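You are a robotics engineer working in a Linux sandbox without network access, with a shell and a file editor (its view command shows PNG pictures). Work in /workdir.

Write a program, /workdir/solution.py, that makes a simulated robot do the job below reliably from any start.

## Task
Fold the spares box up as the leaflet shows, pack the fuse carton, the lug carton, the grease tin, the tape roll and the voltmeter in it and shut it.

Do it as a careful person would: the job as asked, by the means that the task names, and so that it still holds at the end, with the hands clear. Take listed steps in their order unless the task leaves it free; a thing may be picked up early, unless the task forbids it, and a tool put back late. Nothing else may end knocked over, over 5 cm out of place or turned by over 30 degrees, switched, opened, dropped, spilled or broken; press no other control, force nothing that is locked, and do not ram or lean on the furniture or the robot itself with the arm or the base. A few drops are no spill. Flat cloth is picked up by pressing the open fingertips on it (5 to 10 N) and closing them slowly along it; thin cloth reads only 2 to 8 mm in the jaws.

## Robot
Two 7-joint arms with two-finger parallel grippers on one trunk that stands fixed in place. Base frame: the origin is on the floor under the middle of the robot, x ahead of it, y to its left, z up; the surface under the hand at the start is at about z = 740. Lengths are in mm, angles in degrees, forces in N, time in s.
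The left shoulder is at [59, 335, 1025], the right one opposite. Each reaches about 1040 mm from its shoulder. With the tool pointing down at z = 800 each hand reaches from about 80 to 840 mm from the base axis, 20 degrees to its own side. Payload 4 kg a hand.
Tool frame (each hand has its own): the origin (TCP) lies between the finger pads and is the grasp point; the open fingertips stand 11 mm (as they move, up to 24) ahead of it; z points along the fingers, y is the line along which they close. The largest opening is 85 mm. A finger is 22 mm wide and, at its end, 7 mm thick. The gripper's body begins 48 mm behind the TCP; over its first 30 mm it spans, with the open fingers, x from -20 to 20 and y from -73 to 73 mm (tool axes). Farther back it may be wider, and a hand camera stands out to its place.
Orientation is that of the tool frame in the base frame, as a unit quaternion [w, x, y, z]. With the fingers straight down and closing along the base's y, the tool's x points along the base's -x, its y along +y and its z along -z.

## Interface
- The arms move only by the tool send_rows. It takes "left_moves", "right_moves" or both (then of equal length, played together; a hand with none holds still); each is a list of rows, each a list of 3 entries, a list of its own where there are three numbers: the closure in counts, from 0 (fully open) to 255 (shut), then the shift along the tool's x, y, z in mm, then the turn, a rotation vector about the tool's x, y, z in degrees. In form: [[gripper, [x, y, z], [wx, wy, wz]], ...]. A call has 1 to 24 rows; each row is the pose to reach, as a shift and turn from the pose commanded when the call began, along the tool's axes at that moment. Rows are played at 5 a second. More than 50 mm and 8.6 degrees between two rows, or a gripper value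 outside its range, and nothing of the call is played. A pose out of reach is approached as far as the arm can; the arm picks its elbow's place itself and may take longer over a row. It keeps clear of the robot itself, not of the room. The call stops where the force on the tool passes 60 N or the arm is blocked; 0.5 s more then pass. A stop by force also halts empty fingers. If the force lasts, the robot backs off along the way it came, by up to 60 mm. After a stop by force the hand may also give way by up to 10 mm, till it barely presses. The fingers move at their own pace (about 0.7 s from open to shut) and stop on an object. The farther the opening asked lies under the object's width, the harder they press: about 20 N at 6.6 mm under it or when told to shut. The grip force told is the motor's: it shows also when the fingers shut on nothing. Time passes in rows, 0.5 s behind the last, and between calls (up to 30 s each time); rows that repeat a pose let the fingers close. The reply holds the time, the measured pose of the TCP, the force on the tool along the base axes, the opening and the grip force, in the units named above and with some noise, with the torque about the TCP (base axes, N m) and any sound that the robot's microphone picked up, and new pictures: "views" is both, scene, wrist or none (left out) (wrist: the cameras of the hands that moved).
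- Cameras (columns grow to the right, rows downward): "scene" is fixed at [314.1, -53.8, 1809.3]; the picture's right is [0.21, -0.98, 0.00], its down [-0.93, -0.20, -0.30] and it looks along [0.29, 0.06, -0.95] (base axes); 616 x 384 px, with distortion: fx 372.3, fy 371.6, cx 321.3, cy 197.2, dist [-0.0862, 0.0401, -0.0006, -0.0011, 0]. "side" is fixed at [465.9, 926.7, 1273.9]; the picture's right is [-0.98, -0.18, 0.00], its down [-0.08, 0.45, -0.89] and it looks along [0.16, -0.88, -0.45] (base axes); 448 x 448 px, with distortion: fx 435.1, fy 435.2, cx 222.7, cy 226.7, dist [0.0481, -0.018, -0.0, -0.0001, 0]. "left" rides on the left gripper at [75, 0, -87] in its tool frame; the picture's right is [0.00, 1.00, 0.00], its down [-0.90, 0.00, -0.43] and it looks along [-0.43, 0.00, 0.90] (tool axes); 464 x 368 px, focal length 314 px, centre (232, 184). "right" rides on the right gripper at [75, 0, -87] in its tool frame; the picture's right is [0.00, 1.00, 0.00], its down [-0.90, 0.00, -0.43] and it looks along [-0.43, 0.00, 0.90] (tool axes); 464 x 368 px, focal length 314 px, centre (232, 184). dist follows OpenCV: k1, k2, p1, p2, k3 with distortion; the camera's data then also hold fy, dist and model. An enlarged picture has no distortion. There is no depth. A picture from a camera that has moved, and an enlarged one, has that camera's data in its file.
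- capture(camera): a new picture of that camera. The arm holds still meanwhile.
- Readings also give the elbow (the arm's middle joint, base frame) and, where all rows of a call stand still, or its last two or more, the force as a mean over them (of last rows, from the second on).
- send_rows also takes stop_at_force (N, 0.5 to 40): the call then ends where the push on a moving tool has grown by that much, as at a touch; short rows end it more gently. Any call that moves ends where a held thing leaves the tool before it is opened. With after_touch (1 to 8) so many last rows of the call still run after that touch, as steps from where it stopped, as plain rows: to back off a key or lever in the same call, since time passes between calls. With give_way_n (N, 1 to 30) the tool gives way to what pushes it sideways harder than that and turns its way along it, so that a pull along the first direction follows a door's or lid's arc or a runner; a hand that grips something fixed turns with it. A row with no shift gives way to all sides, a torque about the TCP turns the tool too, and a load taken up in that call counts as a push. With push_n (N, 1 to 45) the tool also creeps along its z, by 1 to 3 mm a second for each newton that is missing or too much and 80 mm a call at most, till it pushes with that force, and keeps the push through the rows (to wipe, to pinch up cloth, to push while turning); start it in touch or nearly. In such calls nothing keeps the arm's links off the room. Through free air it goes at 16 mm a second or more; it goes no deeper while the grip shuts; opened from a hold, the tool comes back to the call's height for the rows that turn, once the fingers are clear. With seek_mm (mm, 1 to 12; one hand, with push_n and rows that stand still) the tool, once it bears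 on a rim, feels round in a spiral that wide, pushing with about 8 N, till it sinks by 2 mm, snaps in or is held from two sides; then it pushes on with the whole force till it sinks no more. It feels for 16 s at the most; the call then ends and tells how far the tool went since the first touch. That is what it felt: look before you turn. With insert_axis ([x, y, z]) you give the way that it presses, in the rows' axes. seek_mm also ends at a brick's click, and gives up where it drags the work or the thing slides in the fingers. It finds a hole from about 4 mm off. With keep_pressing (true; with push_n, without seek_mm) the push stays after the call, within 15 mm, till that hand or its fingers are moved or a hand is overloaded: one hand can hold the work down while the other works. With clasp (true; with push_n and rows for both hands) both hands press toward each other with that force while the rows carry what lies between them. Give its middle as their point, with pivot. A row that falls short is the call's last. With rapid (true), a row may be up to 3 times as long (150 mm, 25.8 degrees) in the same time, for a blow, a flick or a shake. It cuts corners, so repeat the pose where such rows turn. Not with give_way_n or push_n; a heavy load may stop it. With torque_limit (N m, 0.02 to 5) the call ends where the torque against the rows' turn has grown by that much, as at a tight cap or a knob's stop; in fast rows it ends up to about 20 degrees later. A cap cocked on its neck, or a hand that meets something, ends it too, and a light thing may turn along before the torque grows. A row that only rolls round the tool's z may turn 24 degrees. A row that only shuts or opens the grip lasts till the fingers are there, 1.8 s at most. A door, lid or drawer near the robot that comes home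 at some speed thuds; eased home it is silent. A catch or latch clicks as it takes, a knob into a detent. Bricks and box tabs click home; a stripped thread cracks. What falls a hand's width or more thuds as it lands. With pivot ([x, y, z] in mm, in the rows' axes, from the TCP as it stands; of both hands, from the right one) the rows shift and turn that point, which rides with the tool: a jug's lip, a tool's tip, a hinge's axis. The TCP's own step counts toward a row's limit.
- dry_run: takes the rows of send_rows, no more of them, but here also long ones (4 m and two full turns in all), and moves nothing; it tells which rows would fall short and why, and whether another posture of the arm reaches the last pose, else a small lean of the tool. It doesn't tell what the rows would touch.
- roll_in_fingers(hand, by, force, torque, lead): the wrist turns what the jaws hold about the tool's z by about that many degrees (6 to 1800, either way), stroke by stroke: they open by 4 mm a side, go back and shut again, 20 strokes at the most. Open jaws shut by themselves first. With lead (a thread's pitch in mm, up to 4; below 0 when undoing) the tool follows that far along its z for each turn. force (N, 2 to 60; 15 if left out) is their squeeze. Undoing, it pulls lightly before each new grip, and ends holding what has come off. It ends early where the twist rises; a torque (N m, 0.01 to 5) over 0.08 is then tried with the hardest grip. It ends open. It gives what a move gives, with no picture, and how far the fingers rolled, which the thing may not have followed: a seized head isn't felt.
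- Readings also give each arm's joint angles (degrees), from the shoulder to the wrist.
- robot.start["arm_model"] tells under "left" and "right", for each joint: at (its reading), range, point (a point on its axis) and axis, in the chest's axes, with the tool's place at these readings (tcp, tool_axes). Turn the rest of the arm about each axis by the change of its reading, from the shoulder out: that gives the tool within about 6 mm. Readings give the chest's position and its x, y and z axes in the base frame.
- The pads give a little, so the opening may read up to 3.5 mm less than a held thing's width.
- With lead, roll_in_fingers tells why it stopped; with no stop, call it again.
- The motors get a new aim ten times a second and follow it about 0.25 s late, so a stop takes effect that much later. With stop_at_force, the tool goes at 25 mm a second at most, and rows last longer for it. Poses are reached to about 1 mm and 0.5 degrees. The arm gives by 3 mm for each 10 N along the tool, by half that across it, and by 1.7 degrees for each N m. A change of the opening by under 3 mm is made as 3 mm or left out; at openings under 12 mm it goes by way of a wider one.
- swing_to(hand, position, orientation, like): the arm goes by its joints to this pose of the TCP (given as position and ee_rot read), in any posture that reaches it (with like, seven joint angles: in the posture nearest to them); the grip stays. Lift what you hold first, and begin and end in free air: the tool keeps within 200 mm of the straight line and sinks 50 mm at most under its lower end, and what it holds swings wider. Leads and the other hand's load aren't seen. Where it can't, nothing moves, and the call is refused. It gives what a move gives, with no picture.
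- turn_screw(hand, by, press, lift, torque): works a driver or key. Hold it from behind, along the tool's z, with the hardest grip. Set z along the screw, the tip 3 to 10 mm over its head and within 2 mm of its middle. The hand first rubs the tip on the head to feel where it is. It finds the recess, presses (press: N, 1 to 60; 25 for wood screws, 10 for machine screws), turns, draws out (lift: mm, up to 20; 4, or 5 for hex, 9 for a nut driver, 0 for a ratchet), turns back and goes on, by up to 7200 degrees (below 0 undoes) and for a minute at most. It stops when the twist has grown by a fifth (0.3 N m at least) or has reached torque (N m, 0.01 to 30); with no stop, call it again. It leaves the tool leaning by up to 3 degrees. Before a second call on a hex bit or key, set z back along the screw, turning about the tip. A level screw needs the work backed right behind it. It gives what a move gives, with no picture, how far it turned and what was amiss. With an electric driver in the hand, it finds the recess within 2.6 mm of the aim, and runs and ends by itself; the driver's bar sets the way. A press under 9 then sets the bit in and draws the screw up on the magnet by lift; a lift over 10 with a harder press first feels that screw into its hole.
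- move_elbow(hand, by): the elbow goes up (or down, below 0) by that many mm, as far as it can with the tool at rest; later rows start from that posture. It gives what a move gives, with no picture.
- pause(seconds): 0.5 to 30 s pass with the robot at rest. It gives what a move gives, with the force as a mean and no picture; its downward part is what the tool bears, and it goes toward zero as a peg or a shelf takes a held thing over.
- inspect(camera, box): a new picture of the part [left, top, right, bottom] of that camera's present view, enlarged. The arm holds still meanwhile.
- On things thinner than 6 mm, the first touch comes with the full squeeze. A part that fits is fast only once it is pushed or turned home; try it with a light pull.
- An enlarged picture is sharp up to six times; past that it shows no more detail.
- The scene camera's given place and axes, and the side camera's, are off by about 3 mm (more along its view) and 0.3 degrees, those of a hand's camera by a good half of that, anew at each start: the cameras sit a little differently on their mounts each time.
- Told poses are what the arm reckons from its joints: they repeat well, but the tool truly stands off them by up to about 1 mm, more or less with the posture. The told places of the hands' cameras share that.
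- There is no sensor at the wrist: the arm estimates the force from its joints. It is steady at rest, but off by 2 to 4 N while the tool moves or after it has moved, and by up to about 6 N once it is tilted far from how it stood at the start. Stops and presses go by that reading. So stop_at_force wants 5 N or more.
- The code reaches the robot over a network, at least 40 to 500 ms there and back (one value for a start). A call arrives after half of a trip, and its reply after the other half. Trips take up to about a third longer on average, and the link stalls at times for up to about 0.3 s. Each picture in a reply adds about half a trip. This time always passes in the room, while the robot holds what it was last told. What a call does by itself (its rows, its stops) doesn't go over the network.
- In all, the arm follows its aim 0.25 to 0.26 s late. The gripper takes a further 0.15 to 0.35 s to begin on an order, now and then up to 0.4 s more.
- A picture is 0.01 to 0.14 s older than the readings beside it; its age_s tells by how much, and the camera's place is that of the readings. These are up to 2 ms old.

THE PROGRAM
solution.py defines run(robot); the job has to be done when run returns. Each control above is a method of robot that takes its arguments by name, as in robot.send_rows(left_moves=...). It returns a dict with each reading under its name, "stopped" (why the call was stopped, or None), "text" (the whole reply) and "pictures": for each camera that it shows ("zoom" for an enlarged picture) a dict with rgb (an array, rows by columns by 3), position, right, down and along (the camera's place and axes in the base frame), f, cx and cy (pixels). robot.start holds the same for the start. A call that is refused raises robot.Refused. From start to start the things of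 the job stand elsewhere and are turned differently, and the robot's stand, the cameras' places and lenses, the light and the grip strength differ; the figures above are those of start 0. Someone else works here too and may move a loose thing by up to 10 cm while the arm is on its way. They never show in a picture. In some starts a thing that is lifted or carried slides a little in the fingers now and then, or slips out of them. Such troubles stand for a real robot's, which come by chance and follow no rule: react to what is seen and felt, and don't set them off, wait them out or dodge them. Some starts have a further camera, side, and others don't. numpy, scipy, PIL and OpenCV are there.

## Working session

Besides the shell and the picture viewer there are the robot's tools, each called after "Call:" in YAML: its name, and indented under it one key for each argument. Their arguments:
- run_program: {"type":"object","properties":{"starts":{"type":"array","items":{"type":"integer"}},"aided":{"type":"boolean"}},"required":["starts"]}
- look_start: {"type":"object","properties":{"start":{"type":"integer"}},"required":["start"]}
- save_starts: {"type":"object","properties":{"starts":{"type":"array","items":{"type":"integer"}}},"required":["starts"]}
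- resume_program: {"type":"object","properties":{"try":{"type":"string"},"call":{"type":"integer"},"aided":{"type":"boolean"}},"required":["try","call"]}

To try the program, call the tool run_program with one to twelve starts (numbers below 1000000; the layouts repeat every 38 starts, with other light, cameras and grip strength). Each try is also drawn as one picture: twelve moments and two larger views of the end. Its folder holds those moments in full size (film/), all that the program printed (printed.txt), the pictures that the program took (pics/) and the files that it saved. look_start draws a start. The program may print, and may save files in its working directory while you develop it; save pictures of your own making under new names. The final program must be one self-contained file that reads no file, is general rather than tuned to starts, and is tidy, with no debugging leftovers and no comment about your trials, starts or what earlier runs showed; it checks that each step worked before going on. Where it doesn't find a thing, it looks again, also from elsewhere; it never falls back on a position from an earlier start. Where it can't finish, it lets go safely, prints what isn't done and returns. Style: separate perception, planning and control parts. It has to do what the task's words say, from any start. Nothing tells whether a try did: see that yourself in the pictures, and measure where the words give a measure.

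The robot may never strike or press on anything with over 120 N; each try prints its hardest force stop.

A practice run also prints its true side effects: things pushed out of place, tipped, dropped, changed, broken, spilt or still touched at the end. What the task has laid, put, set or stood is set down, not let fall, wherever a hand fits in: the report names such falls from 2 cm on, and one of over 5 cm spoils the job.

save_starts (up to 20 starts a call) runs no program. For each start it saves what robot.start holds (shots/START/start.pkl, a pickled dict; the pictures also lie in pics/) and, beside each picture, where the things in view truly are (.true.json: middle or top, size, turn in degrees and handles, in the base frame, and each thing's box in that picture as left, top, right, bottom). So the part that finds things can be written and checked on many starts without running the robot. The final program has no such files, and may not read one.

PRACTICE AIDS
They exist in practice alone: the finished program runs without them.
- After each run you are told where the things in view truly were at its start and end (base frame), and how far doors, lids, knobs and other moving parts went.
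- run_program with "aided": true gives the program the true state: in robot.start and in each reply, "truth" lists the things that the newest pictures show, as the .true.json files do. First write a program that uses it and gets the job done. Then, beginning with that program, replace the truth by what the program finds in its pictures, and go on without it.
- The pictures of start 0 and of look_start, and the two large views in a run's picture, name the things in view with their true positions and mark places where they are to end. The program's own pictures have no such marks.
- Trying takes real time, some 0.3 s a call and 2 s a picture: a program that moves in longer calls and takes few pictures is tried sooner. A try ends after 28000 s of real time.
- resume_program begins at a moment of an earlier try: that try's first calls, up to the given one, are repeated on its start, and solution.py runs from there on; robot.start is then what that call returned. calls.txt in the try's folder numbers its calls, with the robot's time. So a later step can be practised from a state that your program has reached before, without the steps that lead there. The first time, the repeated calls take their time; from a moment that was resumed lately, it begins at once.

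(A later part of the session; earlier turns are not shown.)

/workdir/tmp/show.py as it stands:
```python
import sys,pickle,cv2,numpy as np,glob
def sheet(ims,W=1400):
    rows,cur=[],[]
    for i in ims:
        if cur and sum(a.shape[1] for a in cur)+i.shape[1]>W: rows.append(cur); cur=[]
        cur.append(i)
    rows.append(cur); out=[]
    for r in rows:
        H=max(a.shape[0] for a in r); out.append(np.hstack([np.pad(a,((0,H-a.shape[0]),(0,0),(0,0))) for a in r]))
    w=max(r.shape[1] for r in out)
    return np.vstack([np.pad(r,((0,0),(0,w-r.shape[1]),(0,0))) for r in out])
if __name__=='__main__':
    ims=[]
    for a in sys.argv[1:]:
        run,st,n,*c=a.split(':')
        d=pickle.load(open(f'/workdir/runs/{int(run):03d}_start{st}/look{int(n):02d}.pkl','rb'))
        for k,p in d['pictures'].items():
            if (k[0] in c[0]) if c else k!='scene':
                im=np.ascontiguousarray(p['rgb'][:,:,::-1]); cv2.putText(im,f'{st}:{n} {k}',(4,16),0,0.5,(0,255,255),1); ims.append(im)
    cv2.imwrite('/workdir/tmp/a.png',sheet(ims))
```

Call:
run_program:
  starts: [4,7,23,24,33]
  aided: true

```text
start 4: the program ran to its end; ended at 398 s after 193 calls; force stops 0; side effects: none; picture: runs/031_start4/film.png
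truly, at the start (base frame, mm): spares box middle [493.0, 21.0, 741.0], turned -90.0 degrees; fuse carton middle [525.0, 308.0, 749.0], turned -176.0 degrees; spares box inside top [495.0, 21.0, 743.0], turned -90.0 degrees; lug carton middle [421.0, 280.0, 750.0], turned -108.0 degrees; grease tin middle [612.0, 256.0, 749.0], turned -145.0 degrees; tape roll middle [348.0, -203.0, 749.0], turned 59.0 degrees; voltmeter middle [588.0, -239.0, 750.0], turned 173.0 degrees; spares box right side middle [493.0, -103.0, 741.0], turned to 0.0 degrees (shut 90.0, open 0.0); spares box right back ear middle [589.0, -103.0, 741.0], turned to 0.0 degrees (shut 90.0, open 0.0); spares box right front ear middle [394.0, -102.0, 741.0], turned to -0.0 degrees (shut 90.0, open 0.0); spares box back wall middle [590.0, 21.0, 741.0], turned to -0.0 degrees (shut 90.0, open 0.0); spares box right lid wing middle [684.0, -93.0, 741.0], turned to 0.0 degrees (shut 90.0, open 0.0); spares box front wall middle [397.0, 22.0, 741.0], turned to -0.0 degrees (shut 90.0, open 0.0); spares box lid middle [682.0, 21.0, 741.0], turned to 0.0 degrees (shut 90.0, open 0.0); spares box wall top middle [371.0, 22.0, 741.0], turned to -0.0 degrees (shut 90.0, open 0.0); spares box inner wall middle [345.0, 22.0, 741.0], turned to 0.0 degrees (shut 90.0, open 0.0)
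truly, at the end (base frame, mm): spares box middle [494.0, -18.0, 741.0], turned -88.0 degrees; fuse carton middle [464.0, -63.0, 752.0], turned -88.0 degrees; spares box inside top [495.0, -18.0, 743.0], turned -88.0 degrees; lug carton middle [459.0, 23.0, 753.0], turned -88.0 degrees; grease tin middle [514.0, 42.0, 752.0], turned -62.0 degrees; tape roll middle [518.0, -13.0, 752.0], turned 62.0 degrees; voltmeter middle [518.0, -77.0, 753.0], turned -178.0 degrees; spares box right back ear middle [567.0, -92.0, 764.0], turned to 89.4 degrees (shut 90.0, open 0.0); spares box left back ear middle [562.0, 60.0, 764.0], turned to 89.4 degrees (shut 90.0, open 0.0); spares box right lid wing middle [501.0, -115.0, 766.0], turned to 87.6 degrees (shut 90.0, open 0.0); spares box left lid wing middle [496.0, 79.0, 766.0], turned to 91.0 degrees (shut 90.0, open 0.0); spares box right side middle [496.0, -119.0, 764.0], turned to 89.7 degrees (shut 90.0, open 0.0); spares box left side middle [491.0, 84.0, 764.0], turned to 89.7 degrees (shut 90.0, open 0.0); spares box lid middle [501.0, -17.0, 783.0], turned to 95.1 degrees (shut 90.0, open 0.0); spares box back wall middle [569.0, -16.0, 764.0], turned to 87.4 degrees (shut 90.0, open 0.0); spares box right front ear middle [425.0, -93.0, 764.0], turned to 89.6 degrees (shut 90.0, open 0.0)
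truly, parts that move: spares box right side turns from 90 (shut) to 0 (open) degrees: 0 at the start, 0 to 146.7 on the way, 89.7 at the end; spares box right back ear turns from 90 (shut) to 0 (open) degrees: 0 at the start, -27.9 to 152.9 on the way, 89.4 at the end; spares box right front ear turns from 90 (shut) to 0 (open) degrees: -0 at the start, -27.9 to 152.1 on the way, 89.6 at the end; spares box back wall turns from 90 (shut) to 0 (open) degrees: -0 at the start, -0.2 to 90.5 on the way, 87.4 at the end; spares box right lid wing turns from 90 (shut) to 0 (open) degrees: 0 at the start, 0 to 147.4 on the way, 87.6 at the end; spares box front wall turns from 90 (shut) to 0 (open) degrees: -0 at the start, -0 to 90.8 on the way, 89.4 at the end; spares box lid turns from 90 (shut) to 0 (open) degrees: 0 at the start, -0.5 to 95.1 on the way, 95.1 at the end; spares box wall top turns from 90 (shut) to 0 (open) degrees: -0 at the start, -0 to 93.8 on the way, 93.8 at the end
#72 182s send_ L(64,-62,8) F(-2,2,0) op28 j-37,32,29,25 R(102,32,10) F(2,-2,3) op3 j-12,4,71,-24 rfe=90 rs=90 rbe=89 iw=68 fw=89 wt=88 lfe=90 B502,-17,742/-90/0 stopped in row 7 (left hand): the held thing left the tool; the commanded pose is now the measured one
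#73 183s send_ L(64,-60,8) F(-2,1,-1) op32 j-37,32,29,25 R(102,32,10) F(2,0,0) op3 j-12,4,72,-24 rfe=90 rs=90 rbe=89 iw=69 fw=88 wt=83 lfe=90 B502,-17,742/-90/0 stopped in row 2 (left hand): the held thing left the tool; the commanded pose is now the measured one

start 7: the program ran to its end; ended at 185 s after 80 calls; force stops 0; side effects: none; picture: runs/031_start7/film.png
truly, at the start (base frame, mm): spares box middle [524.0, -95.0, 741.0], turned -96.0 degrees; fuse carton middle [402.0, 148.0, 749.0], turned 51.0 degrees; spares box inside top [525.0, -95.0, 743.0], turned -96.0 degrees; lug carton middle [503.0, 160.0, 750.0], turned -3.0 degrees; grease tin middle [329.0, 48.0, 749.0], turned 172.0 degrees; tape roll middle [524.0, -355.0, 749.0], turned 11.0 degrees; voltmeter middle [368.0, -374.0, 750.0], turned 116.0 degrees; spares box left side middle [537.0, 28.0, 741.0], turned to 0.0 degrees (shut 90.0, open 0.0); spares box left front ear middle [439.0, 39.0, 741.0], turned to -0.0 degrees (shut 90.0, open 0.0); spares box left back ear middle [633.0, 17.0, 741.0], turned to 0.0 degrees (shut 90.0, open 0.0); spares box right side middle [510.0, -219.0, 741.0], turned to 0.0 degrees (shut 90.0, open 0.0); spares box right back ear middle [606.0, -229.0, 741.0], turned to 0.0 degrees (shut 90.0, open 0.0); spares box right front ear middle [411.0, -208.0, 741.0], turned to -0.0 degrees (shut 90.0, open 0.0); leaflet middle [748.0, 265.0, 873.0], turned -101.0 degrees; spares box front wall middle [428.0, -85.0, 741.0], turned to -0.0 degrees (shut 90.0, open 0.0); spares box right lid wing middle [701.0, -230.0, 741.0], turned to 0.0 degrees (shut 90.0, open 0.0)
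truly, at the end (base frame, mm): spares box middle [488.0, -180.0, 741.0], turned -90.0 degrees; fuse carton middle [402.0, 148.0, 749.0], turned 51.0 degrees; spares box inside top [489.0, -180.0, 743.0], turned -90.0 degrees; lug carton middle [503.0, 160.0, 750.0], turned -3.0 degrees; grease tin middle [329.0, 48.0, 749.0], turned 172.0 degrees; tape roll middle [560.0, -420.0, 749.0], turned 11.0 degrees; voltmeter middle [368.0, -374.0, 750.0], turned 116.0 degrees; spares box right back ear middle [560.0, -262.0, 769.0], turned to 86.6 degrees (shut 90.0, open 0.0); spares box inner wall middle [340.0, -180.0, 742.0], turned to -0.0 degrees (shut 90.0, open 0.0); spares box right side middle [488.0, -286.0, 764.0], turned to 78.1 degrees (shut 90.0, open 0.0); spares box wall top middle [365.0, -180.0, 742.0], turned to -0.0 degrees (shut 90.0, open 0.0); spares box right front ear middle [416.0, -258.0, 769.0], turned to 87.8 degrees (shut 90.0, open 0.0); spares box front wall middle [391.0, -180.0, 742.0], turned to 0.2 degrees (shut 90.0, open 0.0); spares box back wall middle [584.0, -180.0, 742.0], turned to 0.0 degrees (shut 90.0, open 0.0); spares box left front ear middle [416.0, -103.0, 769.0], turned to 87.3 degrees (shut 90.0, open 0.0); spares box right lid wing middle [679.0, -294.0, 742.0], turned to 1.4 degrees (shut 90.0, open 0.0)
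truly, parts that move: spares box left side turns from 90 (shut) to 0 (open) degrees: 0 at the start, -0.1 to 147.1 on the way, 79.7 at the end; spares box left front ear turns from 90 (shut) to 0 (open) degrees: -0 at the start, -29.3 to 152.2 on the way, 87.3 at the end; spares box left back ear turns from 90 (shut) to 0 (open) degrees: 0 at the start, -29.2 to 152.3 on the way, 87.8 at the end; spares box right side turns from 90 (shut) to 0 (open) degrees: 0 at the start, -0.1 to 147.1 on the way, 78.1 at the end; spares box right back ear turns from 90 (shut) to 0 (open) degrees: 0 at the start, -29.1 to 150.4 on the way, 86.6 at the end; spares box right front ear turns from 90 (shut) to 0 (open) degrees: -0 at the start, -29.2 to 153.1 on the way, 87.8 at the end; spares box front wall turns from 90 (shut) to 0 (open) degrees: -0 at the start, -0 to 3.6 on the way, 0.2 at the end; spares box right lid wing turns from 90 (shut) to 0 (open) degrees: 0 at the start, 0 to 1.5 on the way, 1.4 at the end
#80 185s send_ L(50,-168,96) F(-3,2,2) j-7,43,58,-16 R(108,44,121) F(-1,2,-1) op50 j20,-13,63,6 rbe=87 rs=78 rfe=88 lfe=87 B488,-180,741/-90/0  left hand out of reach, approached as far as the arm can: row 11 (row 11: the arm would meet the other arm; short by 23.0 mm and 5.0 degrees)
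Not finished: a pose is out of reach

start 23: the program ran to its end; ended at 323 s after 155 calls; force stops 0; side effects: none; picture: runs/031_start23/film.png
truly, at the start (base frame, mm): spares box middle [633.0, -25.0, 741.0], turned 105.0 degrees; fuse carton middle [573.0, 242.0, 749.0], turned 114.0 degrees; spares box inside top [632.0, -26.0, 743.0], turned 105.0 degrees; lug carton middle [399.0, 223.0, 750.0], turned 36.0 degrees; grease tin middle [694.0, 213.0, 749.0], turned -19.0 degrees; tape roll middle [384.0, -280.0, 749.0], turned 174.0 degrees; voltmeter middle [515.0, -303.0, 750.0], turned -104.0 degrees; spares box left lid wing middle [478.0, -185.0, 741.0], turned to 0.0 degrees (shut 90.0, open 0.0); spares box left back ear middle [573.0, -170.0, 741.0], turned to 0.0 degrees (shut 90.0, open 0.0); spares box right side middle [601.0, 94.0, 741.0], turned to 0.0 degrees (shut 90.0, open 0.0); spares box lid middle [452.0, -75.0, 741.0], turned to 0.0 degrees (shut 90.0, open 0.0); spares box back wall middle [540.0, -51.0, 741.0], turned to -0.0 degrees (shut 90.0, open 0.0); spares box right front ear middle [697.0, 120.0, 741.0], turned to -0.0 degrees (shut 90.0, open 0.0); spares box right back ear middle [508.0, 69.0, 741.0], turned to 0.0 degrees (shut 90.0, open 0.0); spares box left side middle [666.0, -145.0, 741.0], turned to 0.0 degrees (shut 90.0, open 0.0); spares box lid flap middle [367.0, -97.0, 741.0], turned to 0.0 degrees (shut 90.0, open 0.0)
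truly, at the end (base frame, mm): spares box middle [594.0, -119.0, 742.0], turned -109.0 degrees; fuse carton middle [572.0, 259.0, 749.0], turned 114.0 degrees; spares box inside top [596.0, -119.0, 743.0], turned -109.0 degrees; lug carton middle [399.0, 223.0, 750.0], turned 36.0 degrees; grease tin middle [694.0, 213.0, 749.0], turned -19.0 degrees; tape roll middle [383.0, -319.0, 749.0], turned 174.0 degrees; voltmeter middle [504.0, -380.0, 750.0], turned -104.0 degrees; spares box left back ear middle [688.0, -68.0, 766.0], turned to 85.8 degrees (shut 90.0, open 0.0); spares box right lid wing middle [737.0, -289.0, 742.0], turned to 1.2 degrees (shut 90.0, open 0.0); spares box right back ear middle [637.0, -216.0, 766.0], turned to 86.0 degrees (shut 90.0, open 0.0); spares box left side middle [628.0, -21.0, 764.0], turned to 84.3 degrees (shut 90.0, open 0.0); spares box lid middle [772.0, -180.0, 741.0], turned to 0.1 degrees (shut 90.0, open 0.0); spares box back wall middle [685.0, -150.0, 742.0], turned to -0.2 degrees (shut 90.0, open 0.0); spares box left front ear middle [550.0, -24.0, 767.0], turned to 86.2 degrees (shut 90.0, open 0.0); spares box lid flap middle [854.0, -209.0, 742.0], turned to 0.6 degrees (shut 90.0, open 0.0); spares box left lid wing middle [812.0, -73.0, 742.0], turned to 1.3 degrees (shut 90.0, open 0.0)
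truly, parts that move: spares box left lid wing turns from 90 (shut) to 0 (open) degrees: 0 at the start, 0 to 1.5 on the way, 1.3 at the end; spares box left back ear turns from 90 (shut) to 0 (open) degrees: 0 at the start, -28.2 to 151.1 on the way, 85.8 at the end; spares box right side turns from 90 (shut) to 0 (open) degrees: 0 at the start, -0.1 to 149.2 on the way, 85.3 at the end; spares box lid turns from 90 (shut) to 0 (open) degrees: 0 at the start, -0.1 to 0.2 on the way, 0.1 at the end; spares box back wall turns from 90 (shut) to 0 (open) degrees: -0 at the start, -0.5 to 7.5 on the way, -0.2 at the end; spares box right front ear turns from 90 (shut) to 0 (open) degrees: -0 at the start, -38 to 149.8 on the way, 82.1 at the end; spares box right back ear turns from 90 (shut) to 0 (open) degrees: 0 at the start, -38 to 151.4 on the way, 86 at the end; spares box left side turns from 90 (shut) to 0 (open) degrees: 0 at the start, -0.1 to 146.8 on the way, 84.3 at the end
#136 276s send_ L(64,-60,6) F(-1,2,-1) op31 j-38,35,36,18 R(102,32,10) F(2,-2,1) op3 j14,-16,70,-1 rfe=90 rs=90 rbe=87 iw=65 fw=88 wt=88 lfe=90 B499,-99,742/-90/0 stopped in row 8 (left hand): the held thing left the tool; the commanded pose is now the measured one
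#140 288s send_ L(-58,-52,167) F(-0,-2,0) j-62,23,43,45 R(101,13,110) F(-0,1,-0) j-0,-4,80,9 rs=85 rbe=86 rfe=86 iw=60 lfe=88 wt=44 ls=84 fw=51 B551,-103,741/-109/0 stopped in row 4 (left hand): the held thing left the tool; the commanded pose is now the measured one
#155 323s send_ L(-94,65,181) F(-1,-2,-1) j-60,25,101,84 R(89,180,158) F(-1,0,-2) j-45,12,66,-0 lbe=86 rbe=86 ls=84 lfe=86 B594,-119,742/-109/0  left hand out of reach, approached as far as the arm can: row 6 (row 6: joint 4 at its end (1 is at the shoulder); short by 23.0 mm and 4.0 degrees)
Not finished: a pose is out of reach

start 24: the program ran to its end; ended at 470 s after 235 calls; force stops 0; side effects: none; picture: runs/031_start24/film.png
truly, at the start (base frame, mm): spares box middle [555.0, 8.0, 741.0], turned -149.0 degrees; fuse carton middle [402.0, 184.0, 749.0], turned 99.0 degrees; spares box inside top [556.0, 7.0, 743.0], turned -149.0 degrees; lug carton middle [498.0, 362.0, 750.0], turned -50.0 degrees; grease tin middle [404.0, 418.0, 749.0], turned 85.0 degrees; tape roll middle [318.0, -110.0, 749.0], turned 179.0 degrees; voltmeter middle [494.0, -316.0, 750.0], turned -5.0 degrees; spares box right back ear middle [498.0, -138.0, 741.0], turned to 0.0 degrees (shut 90.0, open 0.0); spares box back wall middle [605.0, -75.0, 741.0], turned to -0.0 degrees (shut 90.0, open 0.0); spares box right side middle [449.0, -55.0, 741.0], turned to 0.0 degrees (shut 90.0, open 0.0); spares box right lid wing middle [554.0, -214.0, 741.0], turned to 0.0 degrees (shut 90.0, open 0.0); spares box lid middle [651.0, -154.0, 741.0], turned to 0.0 degrees (shut 90.0, open 0.0); leaflet middle [719.0, 364.0, 873.0], turned -85.0 degrees; spares box right front ear middle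 [398.0, 31.0, 741.0], turned to -0.0 degrees (shut 90.0, open 0.0); spares box front wall middle [506.0, 92.0, 741.0], turned to -0.0 degrees (shut 90.0, open 0.0); spares box left back ear middle [711.0, -12.0, 741.0], turned to 0.0 degrees (shut 90.0, open 0.0)
truly, at the end (base frame, mm): spares box middle [496.0, -112.0, 741.0], turned -88.0 degrees; fuse carton middle [466.0, -157.0, 752.0], turned 92.0 degrees; spares box inside top [498.0, -112.0, 743.0], turned -88.0 degrees; lug carton middle [463.0, -72.0, 753.0], turned -88.0 degrees; grease tin middle [517.0, -52.0, 752.0], turned 56.0 degrees; tape roll middle [519.0, -107.0, 752.0], turned -178.0 degrees; voltmeter middle [495.0, -354.0, 750.0], turned -6.0 degrees; spares box right back ear middle [569.0, -186.0, 764.0], turned to 89.5 degrees (shut 90.0, open 0.0); spares box left back ear middle [565.0, -33.0, 764.0], turned to 89.5 degrees (shut 90.0, open 0.0); spares box left lid wing middle [497.0, -14.0, 767.0], turned to 87.6 degrees (shut 90.0, open 0.0); spares box right lid wing middle [502.0, -209.0, 767.0], turned to 87.6 degrees (shut 90.0, open 0.0); spares box left side middle [494.0, -10.0, 764.0], turned to 89.3 degrees (shut 90.0, open 0.0); spares box right side middle [499.0, -213.0, 764.0], turned to 89.3 degrees (shut 90.0, open 0.0); spares box lid middle [502.0, -111.0, 784.0], turned to 92.8 degrees (shut 90.0, open 0.0); spares box back wall middle [571.0, -110.0, 764.0], turned to 89.1 degrees (shut 90.0, open 0.0); spares box left front ear middle [424.0, -40.0, 764.0], turned to 89.6 degrees (shut 90.0, open 0.0)
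truly, parts that move: spares box right back ear turns from 90 (shut) to 0 (open) degrees: 0 at the start, -37.5 to 150 on the way, 89.5 at the end; spares box back wall turns from 90 (shut) to 0 (open) degrees: -0 at the start, -0.2 to 90.5 on the way, 89.1 at the end; spares box right side turns from 90 (shut) to 0 (open) degrees: 0 at the start, -0.2 to 149.1 on the way, 89.3 at the end; spares box right lid wing turns from 90 (shut) to 0 (open) degrees: 0 at the start, 0 to 149.3 on the way, 87.6 at the end; spares box lid turns from 90 (shut) to 0 (open) degrees: 0 at the start, -0.5 to 92.8 on the way, 92.8 at the end; spares box right front ear turns from 90 (shut) to 0 (open) degrees: -0 at the start, -37.6 to 152.2 on the way, 89.6 at the end; spares box front wall turns from 90 (shut) to 0 (open) degrees: -0 at the start, -0 to 90.9 on the way, 89.4 at the end; spares box left back ear turns from 90 (shut) to 0 (open) degrees: 0 at the start, -27.9 to 151.3 on the way, 89.5 at the end
#115 251s send_ L(63,-62,6) F(1,-0,0) op30 j-32,27,35,24 R(102,32,10) F(-1,-2,-0) op3 j11,-13,69,-3 rfe=90 rs=90 rbe=86 iw=71 fw=88 wt=84 lfe=89 B499,-108,742/-90/0 stopped in row 8 (left hand): the held thing left the tool; the commanded pose is now the measured one

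start 33: the program ran to its end; ended at 229 s after 95 calls; force stops 0; side effects: spares right side is still touched; spares inner is still touched; picture: runs/031_start33/film.png
truly, at the start (base frame, mm): spares box middle [518.0, -137.0, 741.0], turned 172.0 degrees; fuse carton middle [378.0, 139.0, 749.0], turned 11.0 degrees; spares box inside top [518.0, -138.0, 743.0], turned 172.0 degrees; lug carton middle [496.0, 261.0, 750.0], turned -10.0 degrees; grease tin middle [560.0, 105.0, 749.0], turned -57.0 degrees; tape roll middle [308.0, -359.0, 749.0], turned -166.0 degrees; voltmeter middle [301.0, -267.0, 750.0], turned -139.0 degrees; spares box inner wall middle [539.0, 10.0, 741.0], turned to 0.0 degrees (shut 90.0, open 0.0); spares box wall top middle [535.0, -15.0, 741.0], turned to -0.0 degrees (shut 90.0, open 0.0); spares box lid middle [492.0, -323.0, 741.0], turned to 0.0 degrees (shut 90.0, open 0.0); spares box lid flap middle [479.0, -409.0, 741.0], turned to 0.0 degrees (shut 90.0, open 0.0); spares box front wall middle [532.0, -41.0, 741.0], turned to -0.0 degrees (shut 90.0, open 0.0); spares box right lid wing middle [378.0, -310.0, 741.0], turned to 0.0 degrees (shut 90.0, open 0.0); spares box back wall middle [504.0, -233.0, 741.0], turned to -0.0 degrees (shut 90.0, open 0.0); spares box left lid wing middle [604.0, -342.0, 741.0], turned to 0.0 degrees (shut 90.0, open 0.0); spares box right front ear middle [409.0, -21.0, 741.0], turned to -0.0 degrees (shut 90.0, open 0.0)
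truly, at the end (base frame, mm): spares box middle [491.0, -160.0, 741.0], turned -91.0 degrees; fuse carton middle [378.0, 139.0, 749.0], turned 11.0 degrees; spares box inside top [492.0, -160.0, 743.0], turned -91.0 degrees; lug carton middle [496.0, 261.0, 750.0], turned -10.0 degrees; grease tin middle [560.0, 105.0, 749.0], turned -57.0 degrees; tape roll middle [308.0, -359.0, 749.0], turned -166.0 degrees; voltmeter middle [301.0, -470.0, 750.0], turned -139.0 degrees; spares box right side middle [489.0, -262.0, 764.0], turned to 89.9 degrees (shut 90.0, open 0.0); spares box right back ear middle [561.0, -238.0, 764.0], turned to 86.8 degrees (shut 90.0, open 0.0); spares box inner wall middle [373.0, -158.0, 800.0], turned to 7.7 degrees (shut 90.0, open 0.0); spares box wall top middle [384.0, -158.0, 778.0], turned to 8.8 degrees (shut 90.0, open 0.0); spares box right front ear middle [418.0, -232.0, 764.0], turned to 87.9 degrees (shut 90.0, open 0.0); spares box front wall middle [401.0, -159.0, 758.0], turned to 47.3 degrees (shut 90.0, open 0.0); spares box back wall middle [587.0, -162.0, 741.0], turned to 0.3 degrees (shut 90.0, open 0.0); spares box right lid wing middle [680.0, -277.0, 742.0], turned to 1.3 degrees (shut 90.0, open 0.0); spares box left front ear middle [420.0, -81.0, 769.0], turned to 88.0 degrees (shut 90.0, open 0.0)
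truly, parts that move: spares box inner wall turns from 90 (shut) to 0 (open) degrees: 0 at the start, 0 to 7.7 on the way, 7.7 at the end; spares box wall top turns from 90 (shut) to 0 (open) degrees: -0 at the start, -0 to 8.8 on the way, 8.8 at the end; spares box lid turns from 90 (shut) to 0 (open) degrees: 0 at the start, -0.1 to 0.2 on the way, -0 at the end; spares box lid flap turns from 90 (shut) to 0 (open) degrees: 0 at the start, 0 to 0 on the way, -0 at the end; spares box front wall turns from 90 (shut) to 0 (open) degrees: -0 at the start, -0 to 47.3 on the way, 47.3 at the end; spares box right lid wing turns from 90 (shut) to 0 (open) degrees: 0 at the start, 0 to 1.5 on the way, 1.3 at the end; spares box back wall turns from 90 (shut) to 0 (open) degrees: -0 at the start, -0.2 to 7.5 on the way, 0.3 at the end; spares box left lid wing turns from 90 (shut) to 0 (open) degrees: 0 at the start, 0 to 1.5 on the way, 1.3 at the end
#95 229s send_ L(65,-130,56) F(1,-4,0) j-5,51,53,-23 R(102,33,10) F(0,-4,28) op3 j21,-19,68,8 rs=90 rbe=87 iw=8 wt=9 rfe=88 fw=47 lfe=88 B491,-160,741/-91/0  left hand out of reach, approached as far as the arm can: row 7 (row 7: the arm would meet the other arm; short by 11.0 mm and 0.0 degrees)
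Not finished: a pose is out of reach
```

```bash
cd /workdir; for s in 4 7 23 24 33; do echo == $s; grep -E "^(look.*(box|survey)|STEP|thick|clicks|route)" runs/031_start$s/log.txt | cut -c1-150 | sed 's/ box / /; s/ survey / /' | tail -22; done
```

```text
== 4
route Spot(x=493.0, y=21.0, yaw=-90.0) [Spot(x=495, y=-20, yaw=-90.0)] Spot(x=666.2, y=237.4, yaw=82.0)
look3 #13 24s/29  B496,-20,742/-90/0
STEP fold_sides
look4 #20 42s/60 ls=16 llw=2 B497,-20,742/-90/0
look5 #27 58s/83 rs=16 rlw=2 ls=18 B497,-20,741/-90/0
look6 #39 91s/130 rs=84 rbe=-12 rfe=-12 ls=84 lbe=-14 lfe=-14 B498,-19,741/-90/0
STEP fold_ears
look7 #51 122s/182 rs=84 rbe=-12 rfe=-12 ls=78 lbe=88 lfe=88 B498,-19,741/-90/0
look8 #63 153s/222 rs=78 rbe=89 rfe=87 ls=78 lbe=88 lfe=88 B499,-19,741/-90/0
STEP lock_front_wall
thickness 9.2
clicks 2
look9 #80 196s/286 rs=89 rbe=89 rfe=90 fw=89 wt=83 iw=96 ls=89 lbe=88 lfe=90 B495,-17,742/-90/0
STEP fold_lid
look10 #94 228s/338 rs=89 rbe=89 rfe=90 bw=19 fw=89 l=2 wt=82 iw=97 ls=89 lbe=88 lfe=90 lf=59 B494,-16,741/-90/0
look11 #103 246s/363 rs=89 rbe=88 rfe=90 bw=16 fw=89 wt=82 iw=97 ls=89 lbe=88 lfe=90 llw=91 lf=59 B495,-23,741/-91/0
look12 #112 265s/389 rs=89 rbe=88 rfe=90 bw=15 rlw=85 fw=89 wt=82 iw=97 ls=89 lbe=88 lfe=90 llw=91 lf=59 B495,-18,741/-88/0
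STEP pack
look33 #176 358s/493 rs=89 rbe=88 rfe=90 bw=15 rlw=85 fw=89 wt=82 iw=97 ls=89 lbe=88 lfe=90 llw=91 lf=59 B495,-18,741/-88/0
STEP shut
look34 #182 372s/517 rs=90 rbe=90 rfe=90 bw=15 rlw=87 fw=89 l=57 wt=94 iw=85 ls=89 lbe=88 lfe=90 llw=91 lf=59 B495,-18,741/-88/0
look35 #193 397s/568 rs=90 rbe=89 rfe=90 bw=87 rlw=88 fw=89 l=95 wt=94 iw=85 ls=90 lbe=89 lfe=90 llw=91 lf=84 B494,-18,741/-88/0
== 7
look2 #7 14s/16  B524,-95,741/-96/0
STEP place_blank
route Spot(x=524.0, y=-95.0, yaw=-96.0) [Spot(x=485, y=-180, yaw=-90.0)] Spot(x=613.2, y=77.2, yaw=79.0)
look7 #23 34s/44  B524,-95,741/-96/0
look8 #29 46s/62  B485,-180,742/-90/0
STEP fold_sides
look9 #36 65s/93 ls=16 llw=2 B486,-180,741/-90/0
look10 #43 82s/118 ls=17 rs=15 rlw=2 B486,-180,741/-90/0
look11 #55 117s/168 ls=84 lfe=-12 lbe=-12 rs=84 rbe=-12 rfe=-12 B487,-180,741/-90/0
STEP fold_ears
look12 #67 148s/212 ls=80 lfe=87 lbe=88 rs=84 rbe=-12 rfe=-12 B487,-180,741/-90/0
look13 #79 180s/253 ls=80 lfe=87 lbe=88 rs=78 rbe=87 rfe=88 B488,-180,741/-90/0
STEP lock_front_wall
== 23
look2 #5 4s/7  B633,-25,741/105/0
STEP place_blank
route Spot(x=633.0, y=-25.0, yaw=105.0) [Spot(x=495, y=-100, yaw=-90.0)] None
look7 #21 26s/36  B633,-25,741/105/0
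look12 #37 45s/61  B633,-25,741/105/0
look13 #43 57s/80  B603,-4,742/147/0
look18 #59 81s/108  B603,-4,742/147/0
look19 #65 93s/126  B557,-10,742/-172/0
look20 #71 105s/144  B514,-45,741/-131/0
look21 #77 117s/166  B495,-100,742/-90/0
STEP fold_sides
look22 #84 136s/193 llw=2 ls=17 B496,-100,741/-90/0
look23 #91 152s/215 rs=16 ls=17 rlw=2 B496,-99,741/-90/0
look24 #103 186s/256 lbe=-12 rs=85 rfe=-16 rbe=-16 ls=84 lfe=-12 B497,-100,742/-90/0
STEP fold_ears
look25 #115 217s/298 lbe=86 rs=85 rfe=-16 rbe=-16 ls=78 lfe=89 B497,-100,741/-90/0
look26 #127 248s/344 lbe=86 rs=82 rfe=86 rbe=87 ls=78 lfe=89 B497,-101,741/-90/0
STEP lock_front_wall
thickness 9.6
clicks 0
look27 #144 291s/411 lbe=86 rs=85 rfe=86 rbe=86 ls=84 lfe=88 iw=60 wt=44 fw=51 B551,-103,741/-109/0
STEP fold_lid
== 24
look14 #50 80s/107  B481,-124,742/-119/0
look15 #56 92s/122  B496,-109,742/-90/0
STEP fold_sides
look16 #63 111s/153 llw=2 ls=15 B496,-109,741/-90/0
look17 #70 127s/178 rs=16 rlw=2 ls=17 B496,-108,741/-90/0
look18 #82 160s/223 rbe=-16 rs=85 rfe=-16 lbe=-12 lfe=-12 ls=84 B497,-109,741/-90/0
STEP fold_ears
look19 #94 191s/260 rbe=-16 rs=85 rfe=-16 lbe=87 lfe=87 ls=77 B497,-109,741/-90/0
look20 #106 222s/302 rbe=86 rs=78 rfe=87 lbe=87 lfe=87 ls=77 B497,-109,741/-90/0
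STEP lock_front_wall
thickness 9.2
clicks 2
look21 #122 264s/372 rbe=86 rs=89 rfe=90 fw=89 lbe=87 iw=98 lfe=90 wt=81 ls=89 B498,-108,742/-90/0
STEP fold_lid
look22 #136 296s/420 rbe=86 bw=20 rs=89 rfe=90 fw=89 lbe=87 iw=98 lfe=90 wt=81 lf=59 ls=89 B499,-108,741/-90/0
look23 #145 315s/446 rbe=86 bw=16 rs=89 rlw=2 rfe=90 fw=89 lbe=87 iw=98 lfe=90 wt=81 lf=59 llw=87 ls=89 B497,-114,741/-91/0
look24 #154 334s/470 rbe=86 bw=16 rs=89 rlw=86 rfe=90 fw=89 lbe=87 iw=98 lfe=90 wt=81 lf=59 llw=87 ls=89 B498,-112,741/-88/0
STEP pack
look45 #218 432s/590 rbe=86 bw=16 rs=89 rlw=86 rfe=90 fw=89 lbe=87 iw=98 lfe=90 wt=81 lf=59 llw=87 ls=89 B498,-112,741/-88/0
STEP shut
look46 #224 445s/620 rbe=90 bw=16 rs=89 rlw=86 l=56 rfe=90 fw=89 lbe=87 iw=95 lfe=91 wt=84 lf=59 llw=87 ls=89 B498,-112,741/-88/0
look47 #235 469s/677 rbe=90 bw=89 rs=89 rlw=88 l=93 rfe=90 fw=89 lbe=90 iw=95 lfe=90 wt=84 lf=87 llw=88 ls=89 B496,-112,741/-88/0
== 33
look2 #7 14s/18  B518,-137,741/172/0
STEP place_blank
route Spot(x=518.0, y=-137.0, yaw=172.0) [Spot(x=485, y=-160, yaw=-90.0)] Spot(x=674.8, y=32.8, yaw=97.0)
look7 #23 38s/47  B518,-137,741/172/0
look8 #29 51s/62  B497,-129,742/-157/0
look9 #35 65s/79  B483,-139,742/-125/0
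look10 #41 78s/96  B485,-160,742/-90/0
STEP fold_sides
look11 #48 97s/126 llw=2 ls=16 B486,-160,741/-90/0
look12 #55 115s/154 rlw=2 ls=17 rs=15 B486,-160,741/-90/0
look13 #67 150s/205 rfe=-14 lbe=-12 rbe=-14 ls=84 rs=84 lfe=-12 B486,-161,742/-90/0
STEP fold_ears
look14 #79 184s/247 rfe=-14 lbe=88 rbe=-14 ls=78 rs=84 lfe=88 B487,-160,741/-90/0
look15 #91 216s/288 rfe=88 lbe=88 rbe=87 ls=78 rs=78 lfe=88 B487,-161,742/-90/0
STEP lock_front_wall
```

```bash
cd /workdir; f() { sed -E 's/ j-?[0-9]+,-?[0-9]+,-?[0-9]+,-?[0-9]+//g; s/ send_//; s/ (rbe|lbe|rfe|lfe)=(8[5-9]|90)//g; s/; the commanded pose.*//' | cut -c1-230; }; sed -n '/STEP lock/,/STEP fold_lid/p' runs/031_start23/log.txt | f; sed -n '/STEP lock/,/STEP fold_lid/p' runs/031_start24/log.txt | f | tail -13;  sed -n '/STEP pack/,/carry tape/p' runs/031_start24/log.txt | f | sed -E 's/(bw|rs|rlw|fw|iw|wt|lf|llw|ls)=[0-9]+ //g'; grep -h "spare " runs/031_start{4,24}/log.txt | awk '{printf "%s %s%s%s %s %s %s| ", $5, $(NF-5),$(NF-4),$(NF-3),$(NF-2),$(NF-1),$NF; if (NR%4==0) print ""}' | sed 's/\.0//g'
```

```text
STEP lock_front_wall
#128 253s L(62,-184,6) F(1,-1,-1) R(102,32,10) F(-0,-0,-1) op50 rs=82 B497,-101,741/-90/0 
#129 254s L(63,-186,6) F(1,-1,-1) R(102,31,10) F(0,1,-2) op3 rs=90 B498,-100,742/-90/0 
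#130 258s L(68,-158,6) F(1,-5,-2) R(102,32,10) F(1,-2,22) op3 rs=90 iw=7 wt=8 fw=14 B501,-99,741/-91/0 
#131 263s L(76,-30,41) F(-0,-3,4) R(102,30,10) F(1,-2,22) op3 rs=90 rfe=96 iw=51 wt=60 fw=91 lfe=96 B501,-99,741/-90/0 
#132 265s L(75,-33,21) F(-2,0,3) R(102,31,10) F(1,-2,22) op3 rs=90 iw=51 wt=86 fw=90 lfe=92 B501,-99,741/-90/0 
#133 268s pause L(75,-34,21) F(-2,-0,2) R(102,31,10) F(1,-2,22) op3 rs=90 iw=49 wt=88 fw=89 lfe=91 B501,-99,741/-90/0 
#134 270s L(63,-114,95) F(0,-2,-1) R(102,31,10) F(1,-1,23) op3 rs=90 iw=26 wt=48 fw=50 B501,-99,741/-90/0 
#135 274s L(64,-56,9) F(-2,2,2) op42 R(102,31,10) F(1,-2,22) op3 rs=90 iw=46 fw=87 wt=89 B501,-99,741/-90/0 
#136 276s L(64,-60,6) F(-1,2,-1) op31 R(102,32,10) F(2,-2,1) op3 rs=90 iw=65 fw=88 wt=88 B499,-99,742/-90/0 stopped in row 8 (left hand): the held thing left the tool
#137 281s L(63,-71,10) F(1,4,-1) op10 R(102,32,10) F(0,-7,26) op3 rs=90 iw=109 fw=90 wt=71 B500,-99,743/-90/1 
#138 283s L(62,-71,10) F(-1,0,-1) op45 R(105,28,10) F(1,1,-1) op40 rs=90 iw=106 fw=90 wt=72 B499,-99,741/-89/0 
thickness 9.6
#139 286s L(11,-67,64) F(-2,-2,-0) op10 R(103,35,10) F(0,0,-2) op40 wt=68 rs=88 iw=100 fw=89 bw=3 ls=88 B494,-100,750/-90/5 
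clicks 0
#140 288s L(-58,-52,167) F(-0,-2,0) R(101,13,110) F(-0,1,-0) rs=85 iw=60 wt=44 ls=84 fw=51 B551,-103,741/-109/0 stopped in row 4 (left hand): the held thing left the tool
#141 291s L(-98,-27,190) F(-1,-3,-1) R(91,38,190) F(-1,1,-1) ls=84 rs=85 iw=60 wt=44 fw=51 B551,-103,741/-109/0 
look27 #144 291s/411 box rs=85 ls=84 iw=60 wt=44 fw=51 B551,-103,741/-109/0
STEP fold_lid
#111 239s L(75,-33,21) F(1,2,3) R(102,33,10) F(0,-4,24) op3 rs=90 iw=54 wt=82 fw=90 lfe=93 B501,-108,741/-91/0 
#112 242s pause L(75,-33,20) F(1,1,3) R(102,33,10) F(0,-4,24) op3 rs=90 iw=53 wt=83 fw=90 lfe=93 B501,-108,741/-91/0 
#113 245s L(65,-113,95) F(1,2,1) R(102,33,10) F(0,-4,24) op3 rs=90 iw=28 wt=45 fw=51 B501,-108,741/-91/0 
#114 248s L(65,-56,8) F(0,2,2) op42 R(102,33,10) F(0,-4,23) op3 rs=90 iw=48 fw=87 wt=87 B501,-108,741/-91/0 
#115 251s L(63,-62,6) F(1,-0,0) op30 R(102,32,10) F(-1,-2,-0) op3 rs=90 iw=71 fw=88 wt=84 B499,-108,742/-90/0 stopped in row 8 (left hand): the held thing left the tool
#116 255s L(63,-71,11) F(1,3,-3) op9 R(102,33,10) F(-0,-5,24) op3 rs=91 iw=110 fw=90 wt=70 B499,-108,744/-90/1 
#117 257s L(63,-71,11) F(-1,2,-1) op45 R(102,31,10) F(0,-2,-1) op40 rs=91 iw=107 fw=90 wt=71 B499,-108,741/-90/0 
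thickness 9.2
#118 260s L(11,-71,63) F(-1,0,1) R(102,32,10) F(-1,-2,-0) op40 wt=81 rs=89 iw=98 fw=89 ls=89 B498,-108,742/-90/0  heard: click, click
clicks 2
#119 264s L(-99,60,190) F(-0,-0,-1) R(101,60,190) F(-2,-0,0) ls=89 rs=89 wt=81 B498,-108,742/-90/0 
look21 #122 264s/372 box rs=89 fw=89 iw=98 wt=81 ls=89 B498,-108,742/-90/0
STEP fold_lid
STEP pack
carry voltmeter right Spot(x=408.0, y=-399.0, yaw=-5.0) 265.0 Spot(x=523.0, y=-171.1, yaw=2.0) 272.0
#155 339s L(-411,36,240) F(-0,2,0) R(283,-100,92) F(-2,-1,0) op50 B498,-112,741/-88/0 
look25 #156 339s/474 spare voltmeter [408.0, -399.0, 750.0] -5.0 0 50.0
#157 341s L(-411,36,240) F(-0,2,0) R(283,-100,3) F(-2,-1,0) op50 B498,-112,741/-88/0 
#158 342s L(-411,36,240) F(-0,2,0) R(283,-100,3) F(-2,-1,0) op27 B498,-112,741/-88/0 
opening 27.2 36
#159 344s L(-411,36,240) F(-1,2,0) R(283,-100,92) F(0,-0,0) op27 B498,-112,741/-88/0 
look26 #160 344s/480 spare voltmeter [495.0, -354.0, 750.0] -6.0 0 27.2
#161 347s L(-412,36,241) F(0,1,-1) R(60,24,74) F(-1,-1,0) op27 B498,-112,741/-88/0 
look27 #162 347s/484 spare voltmeter [495.0, -354.0, 750.0] -6.0 0 27.2
#163 349s L(-411,36,241) F(-1,0,0) R(60,23,7) F(-0,0,-0) op27 B498,-112,741/-88/0 
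#164 350s L(-411,36,241) F(-1,-0,-0) R(60,23,7) F(-0,0,-0) op43 B498,-112,741/-88/0 
#165 352s L(-411,36,241) F(-0,0,-0) R(60,24,102) F(-1,-0,-2) op43 B498,-112,741/-88/0 
look28 #166 352s/488 spare voltmeter [495.0, -354.0, 750.0] -6.0 0 43.2
carry tape roll right Spot(x=318.0, y=111.0, yaw=-174.0) -84.0 Spot(x=521.8, y=-108.1, yaw=-88.0) -88.0
voltmeter [588,-239,750] 173 0 49.9| voltmeter [588,-240,839] 173 0 36.1| voltmeter [520,-78,820] -178 0 36.1| voltmeter [520,-78,753] -178 0 42.9| 
tape [348,-203,749] 59 0 65.6| tape [347,-203,838] 59 0 51.9| tape [518,-14,822] 62 0 51.9| tape [519,-14,752] 62 0 58.7| 
grease [612,256,749] -145 0 62.5| grease [612,256,839] -145 0 47.5| grease [514,41,821] -63 0 47.5| grease [515,41,752] -62 0 55.7| 
fuse [525,308,749] -176 0 80.7| fuse [526,308,838] -176 0 66| fuse [465,-63,823] -89 0 66| fuse [465,-64,752] -88 0 73.7| 
lug [421,280,750] -108 0 84.7| lug [421,280,839] -108 0 70| lug [461,23,824] -88 0 70| lug [461,22,753] -88 0 76.8| 
voltmeter [494,-316,750] -5 0 50.4| voltmeter [493,-315,839] -5 0 36| voltmeter [409,-399,821] -5 0 36| voltmeter [408,-399,750] -5 0 42.8| 
tape [318,-110,749] 179 0 66.1| tape [318,-110,838] -174 0 51.7| tape [318,110,822] -174 0 51.7| tape [318,111,749] -174 0 59.6| 
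voltmeter [408,-399,750] -5 0 50| voltmeter [495,-354,750] -6 0 27.2| voltmeter [495,-354,750] -6 0 27.2| voltmeter [495,-354,750] -6 0 43.2| 
tape [318,111,749] -174 0 66.1| tape [318,112,838] -174 0 52| tape [521,-107,821] -178 0 52| tape [521,-107,752] -178 0 58.9| 
grease [404,418,749] 85 0 61.9| grease [404,418,838] 85 0 47.5| grease [518,-52,822] 57 0 47.5| grease [519,-52,752] 57 0 55.3| 
fuse [402,184,749] 99 0 79.9| fuse [402,184,838] 99 0 66.1| fuse [468,-158,823] 92 1 66.1| fuse [469,-158,752] 92 0 72.7| 
lug [498,362,750] -50 0 84.1| lug [498,362,839] -50 0 70| lug [465,-72,824] -88 0 70| lug [465,-72,753] -88 0 77.2| 
```

```bash
cd /workdir; python tmp/show.py 31:24:25 31:24:26 31:4:12 31:4:31 31:4:32 31:4:33:l 31:4:34:lr 31:4:35:lrs; python - <<'EOF'
import pickle,glob
for f in sorted(glob.glob('/workdir/runs/031_start24/look*.pkl'))[8:27]:
    d=pickle.load(open(f,'rb')); print(f[-6:-4],d['truth']['voltmeter']['centre'][:2],end=' ')
EOF
```

```text
09 [408.0, -399.0] 10 [408.0, -399.0] 11 [408.0, -399.0] 12 [408.0, -399.0] 13 [408.0, -399.0] 14 [408.0, -399.0] 15 [408.0, -399.0] 16 [408.0, -399.0] 17 [408.0, -399.0] 18 [408.0, -399.0] 19 [408.0, -399.0] 20 [408.0, -399.0] 21 [408.0, -399.0] 22 [408.0, -399.0] 23 [408.0, -399.0] 24 [408.0, -399.0] 25 [408.0, -399.0] 26 [495.0, -354.0] 27 [495.0, -354.0] 
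```

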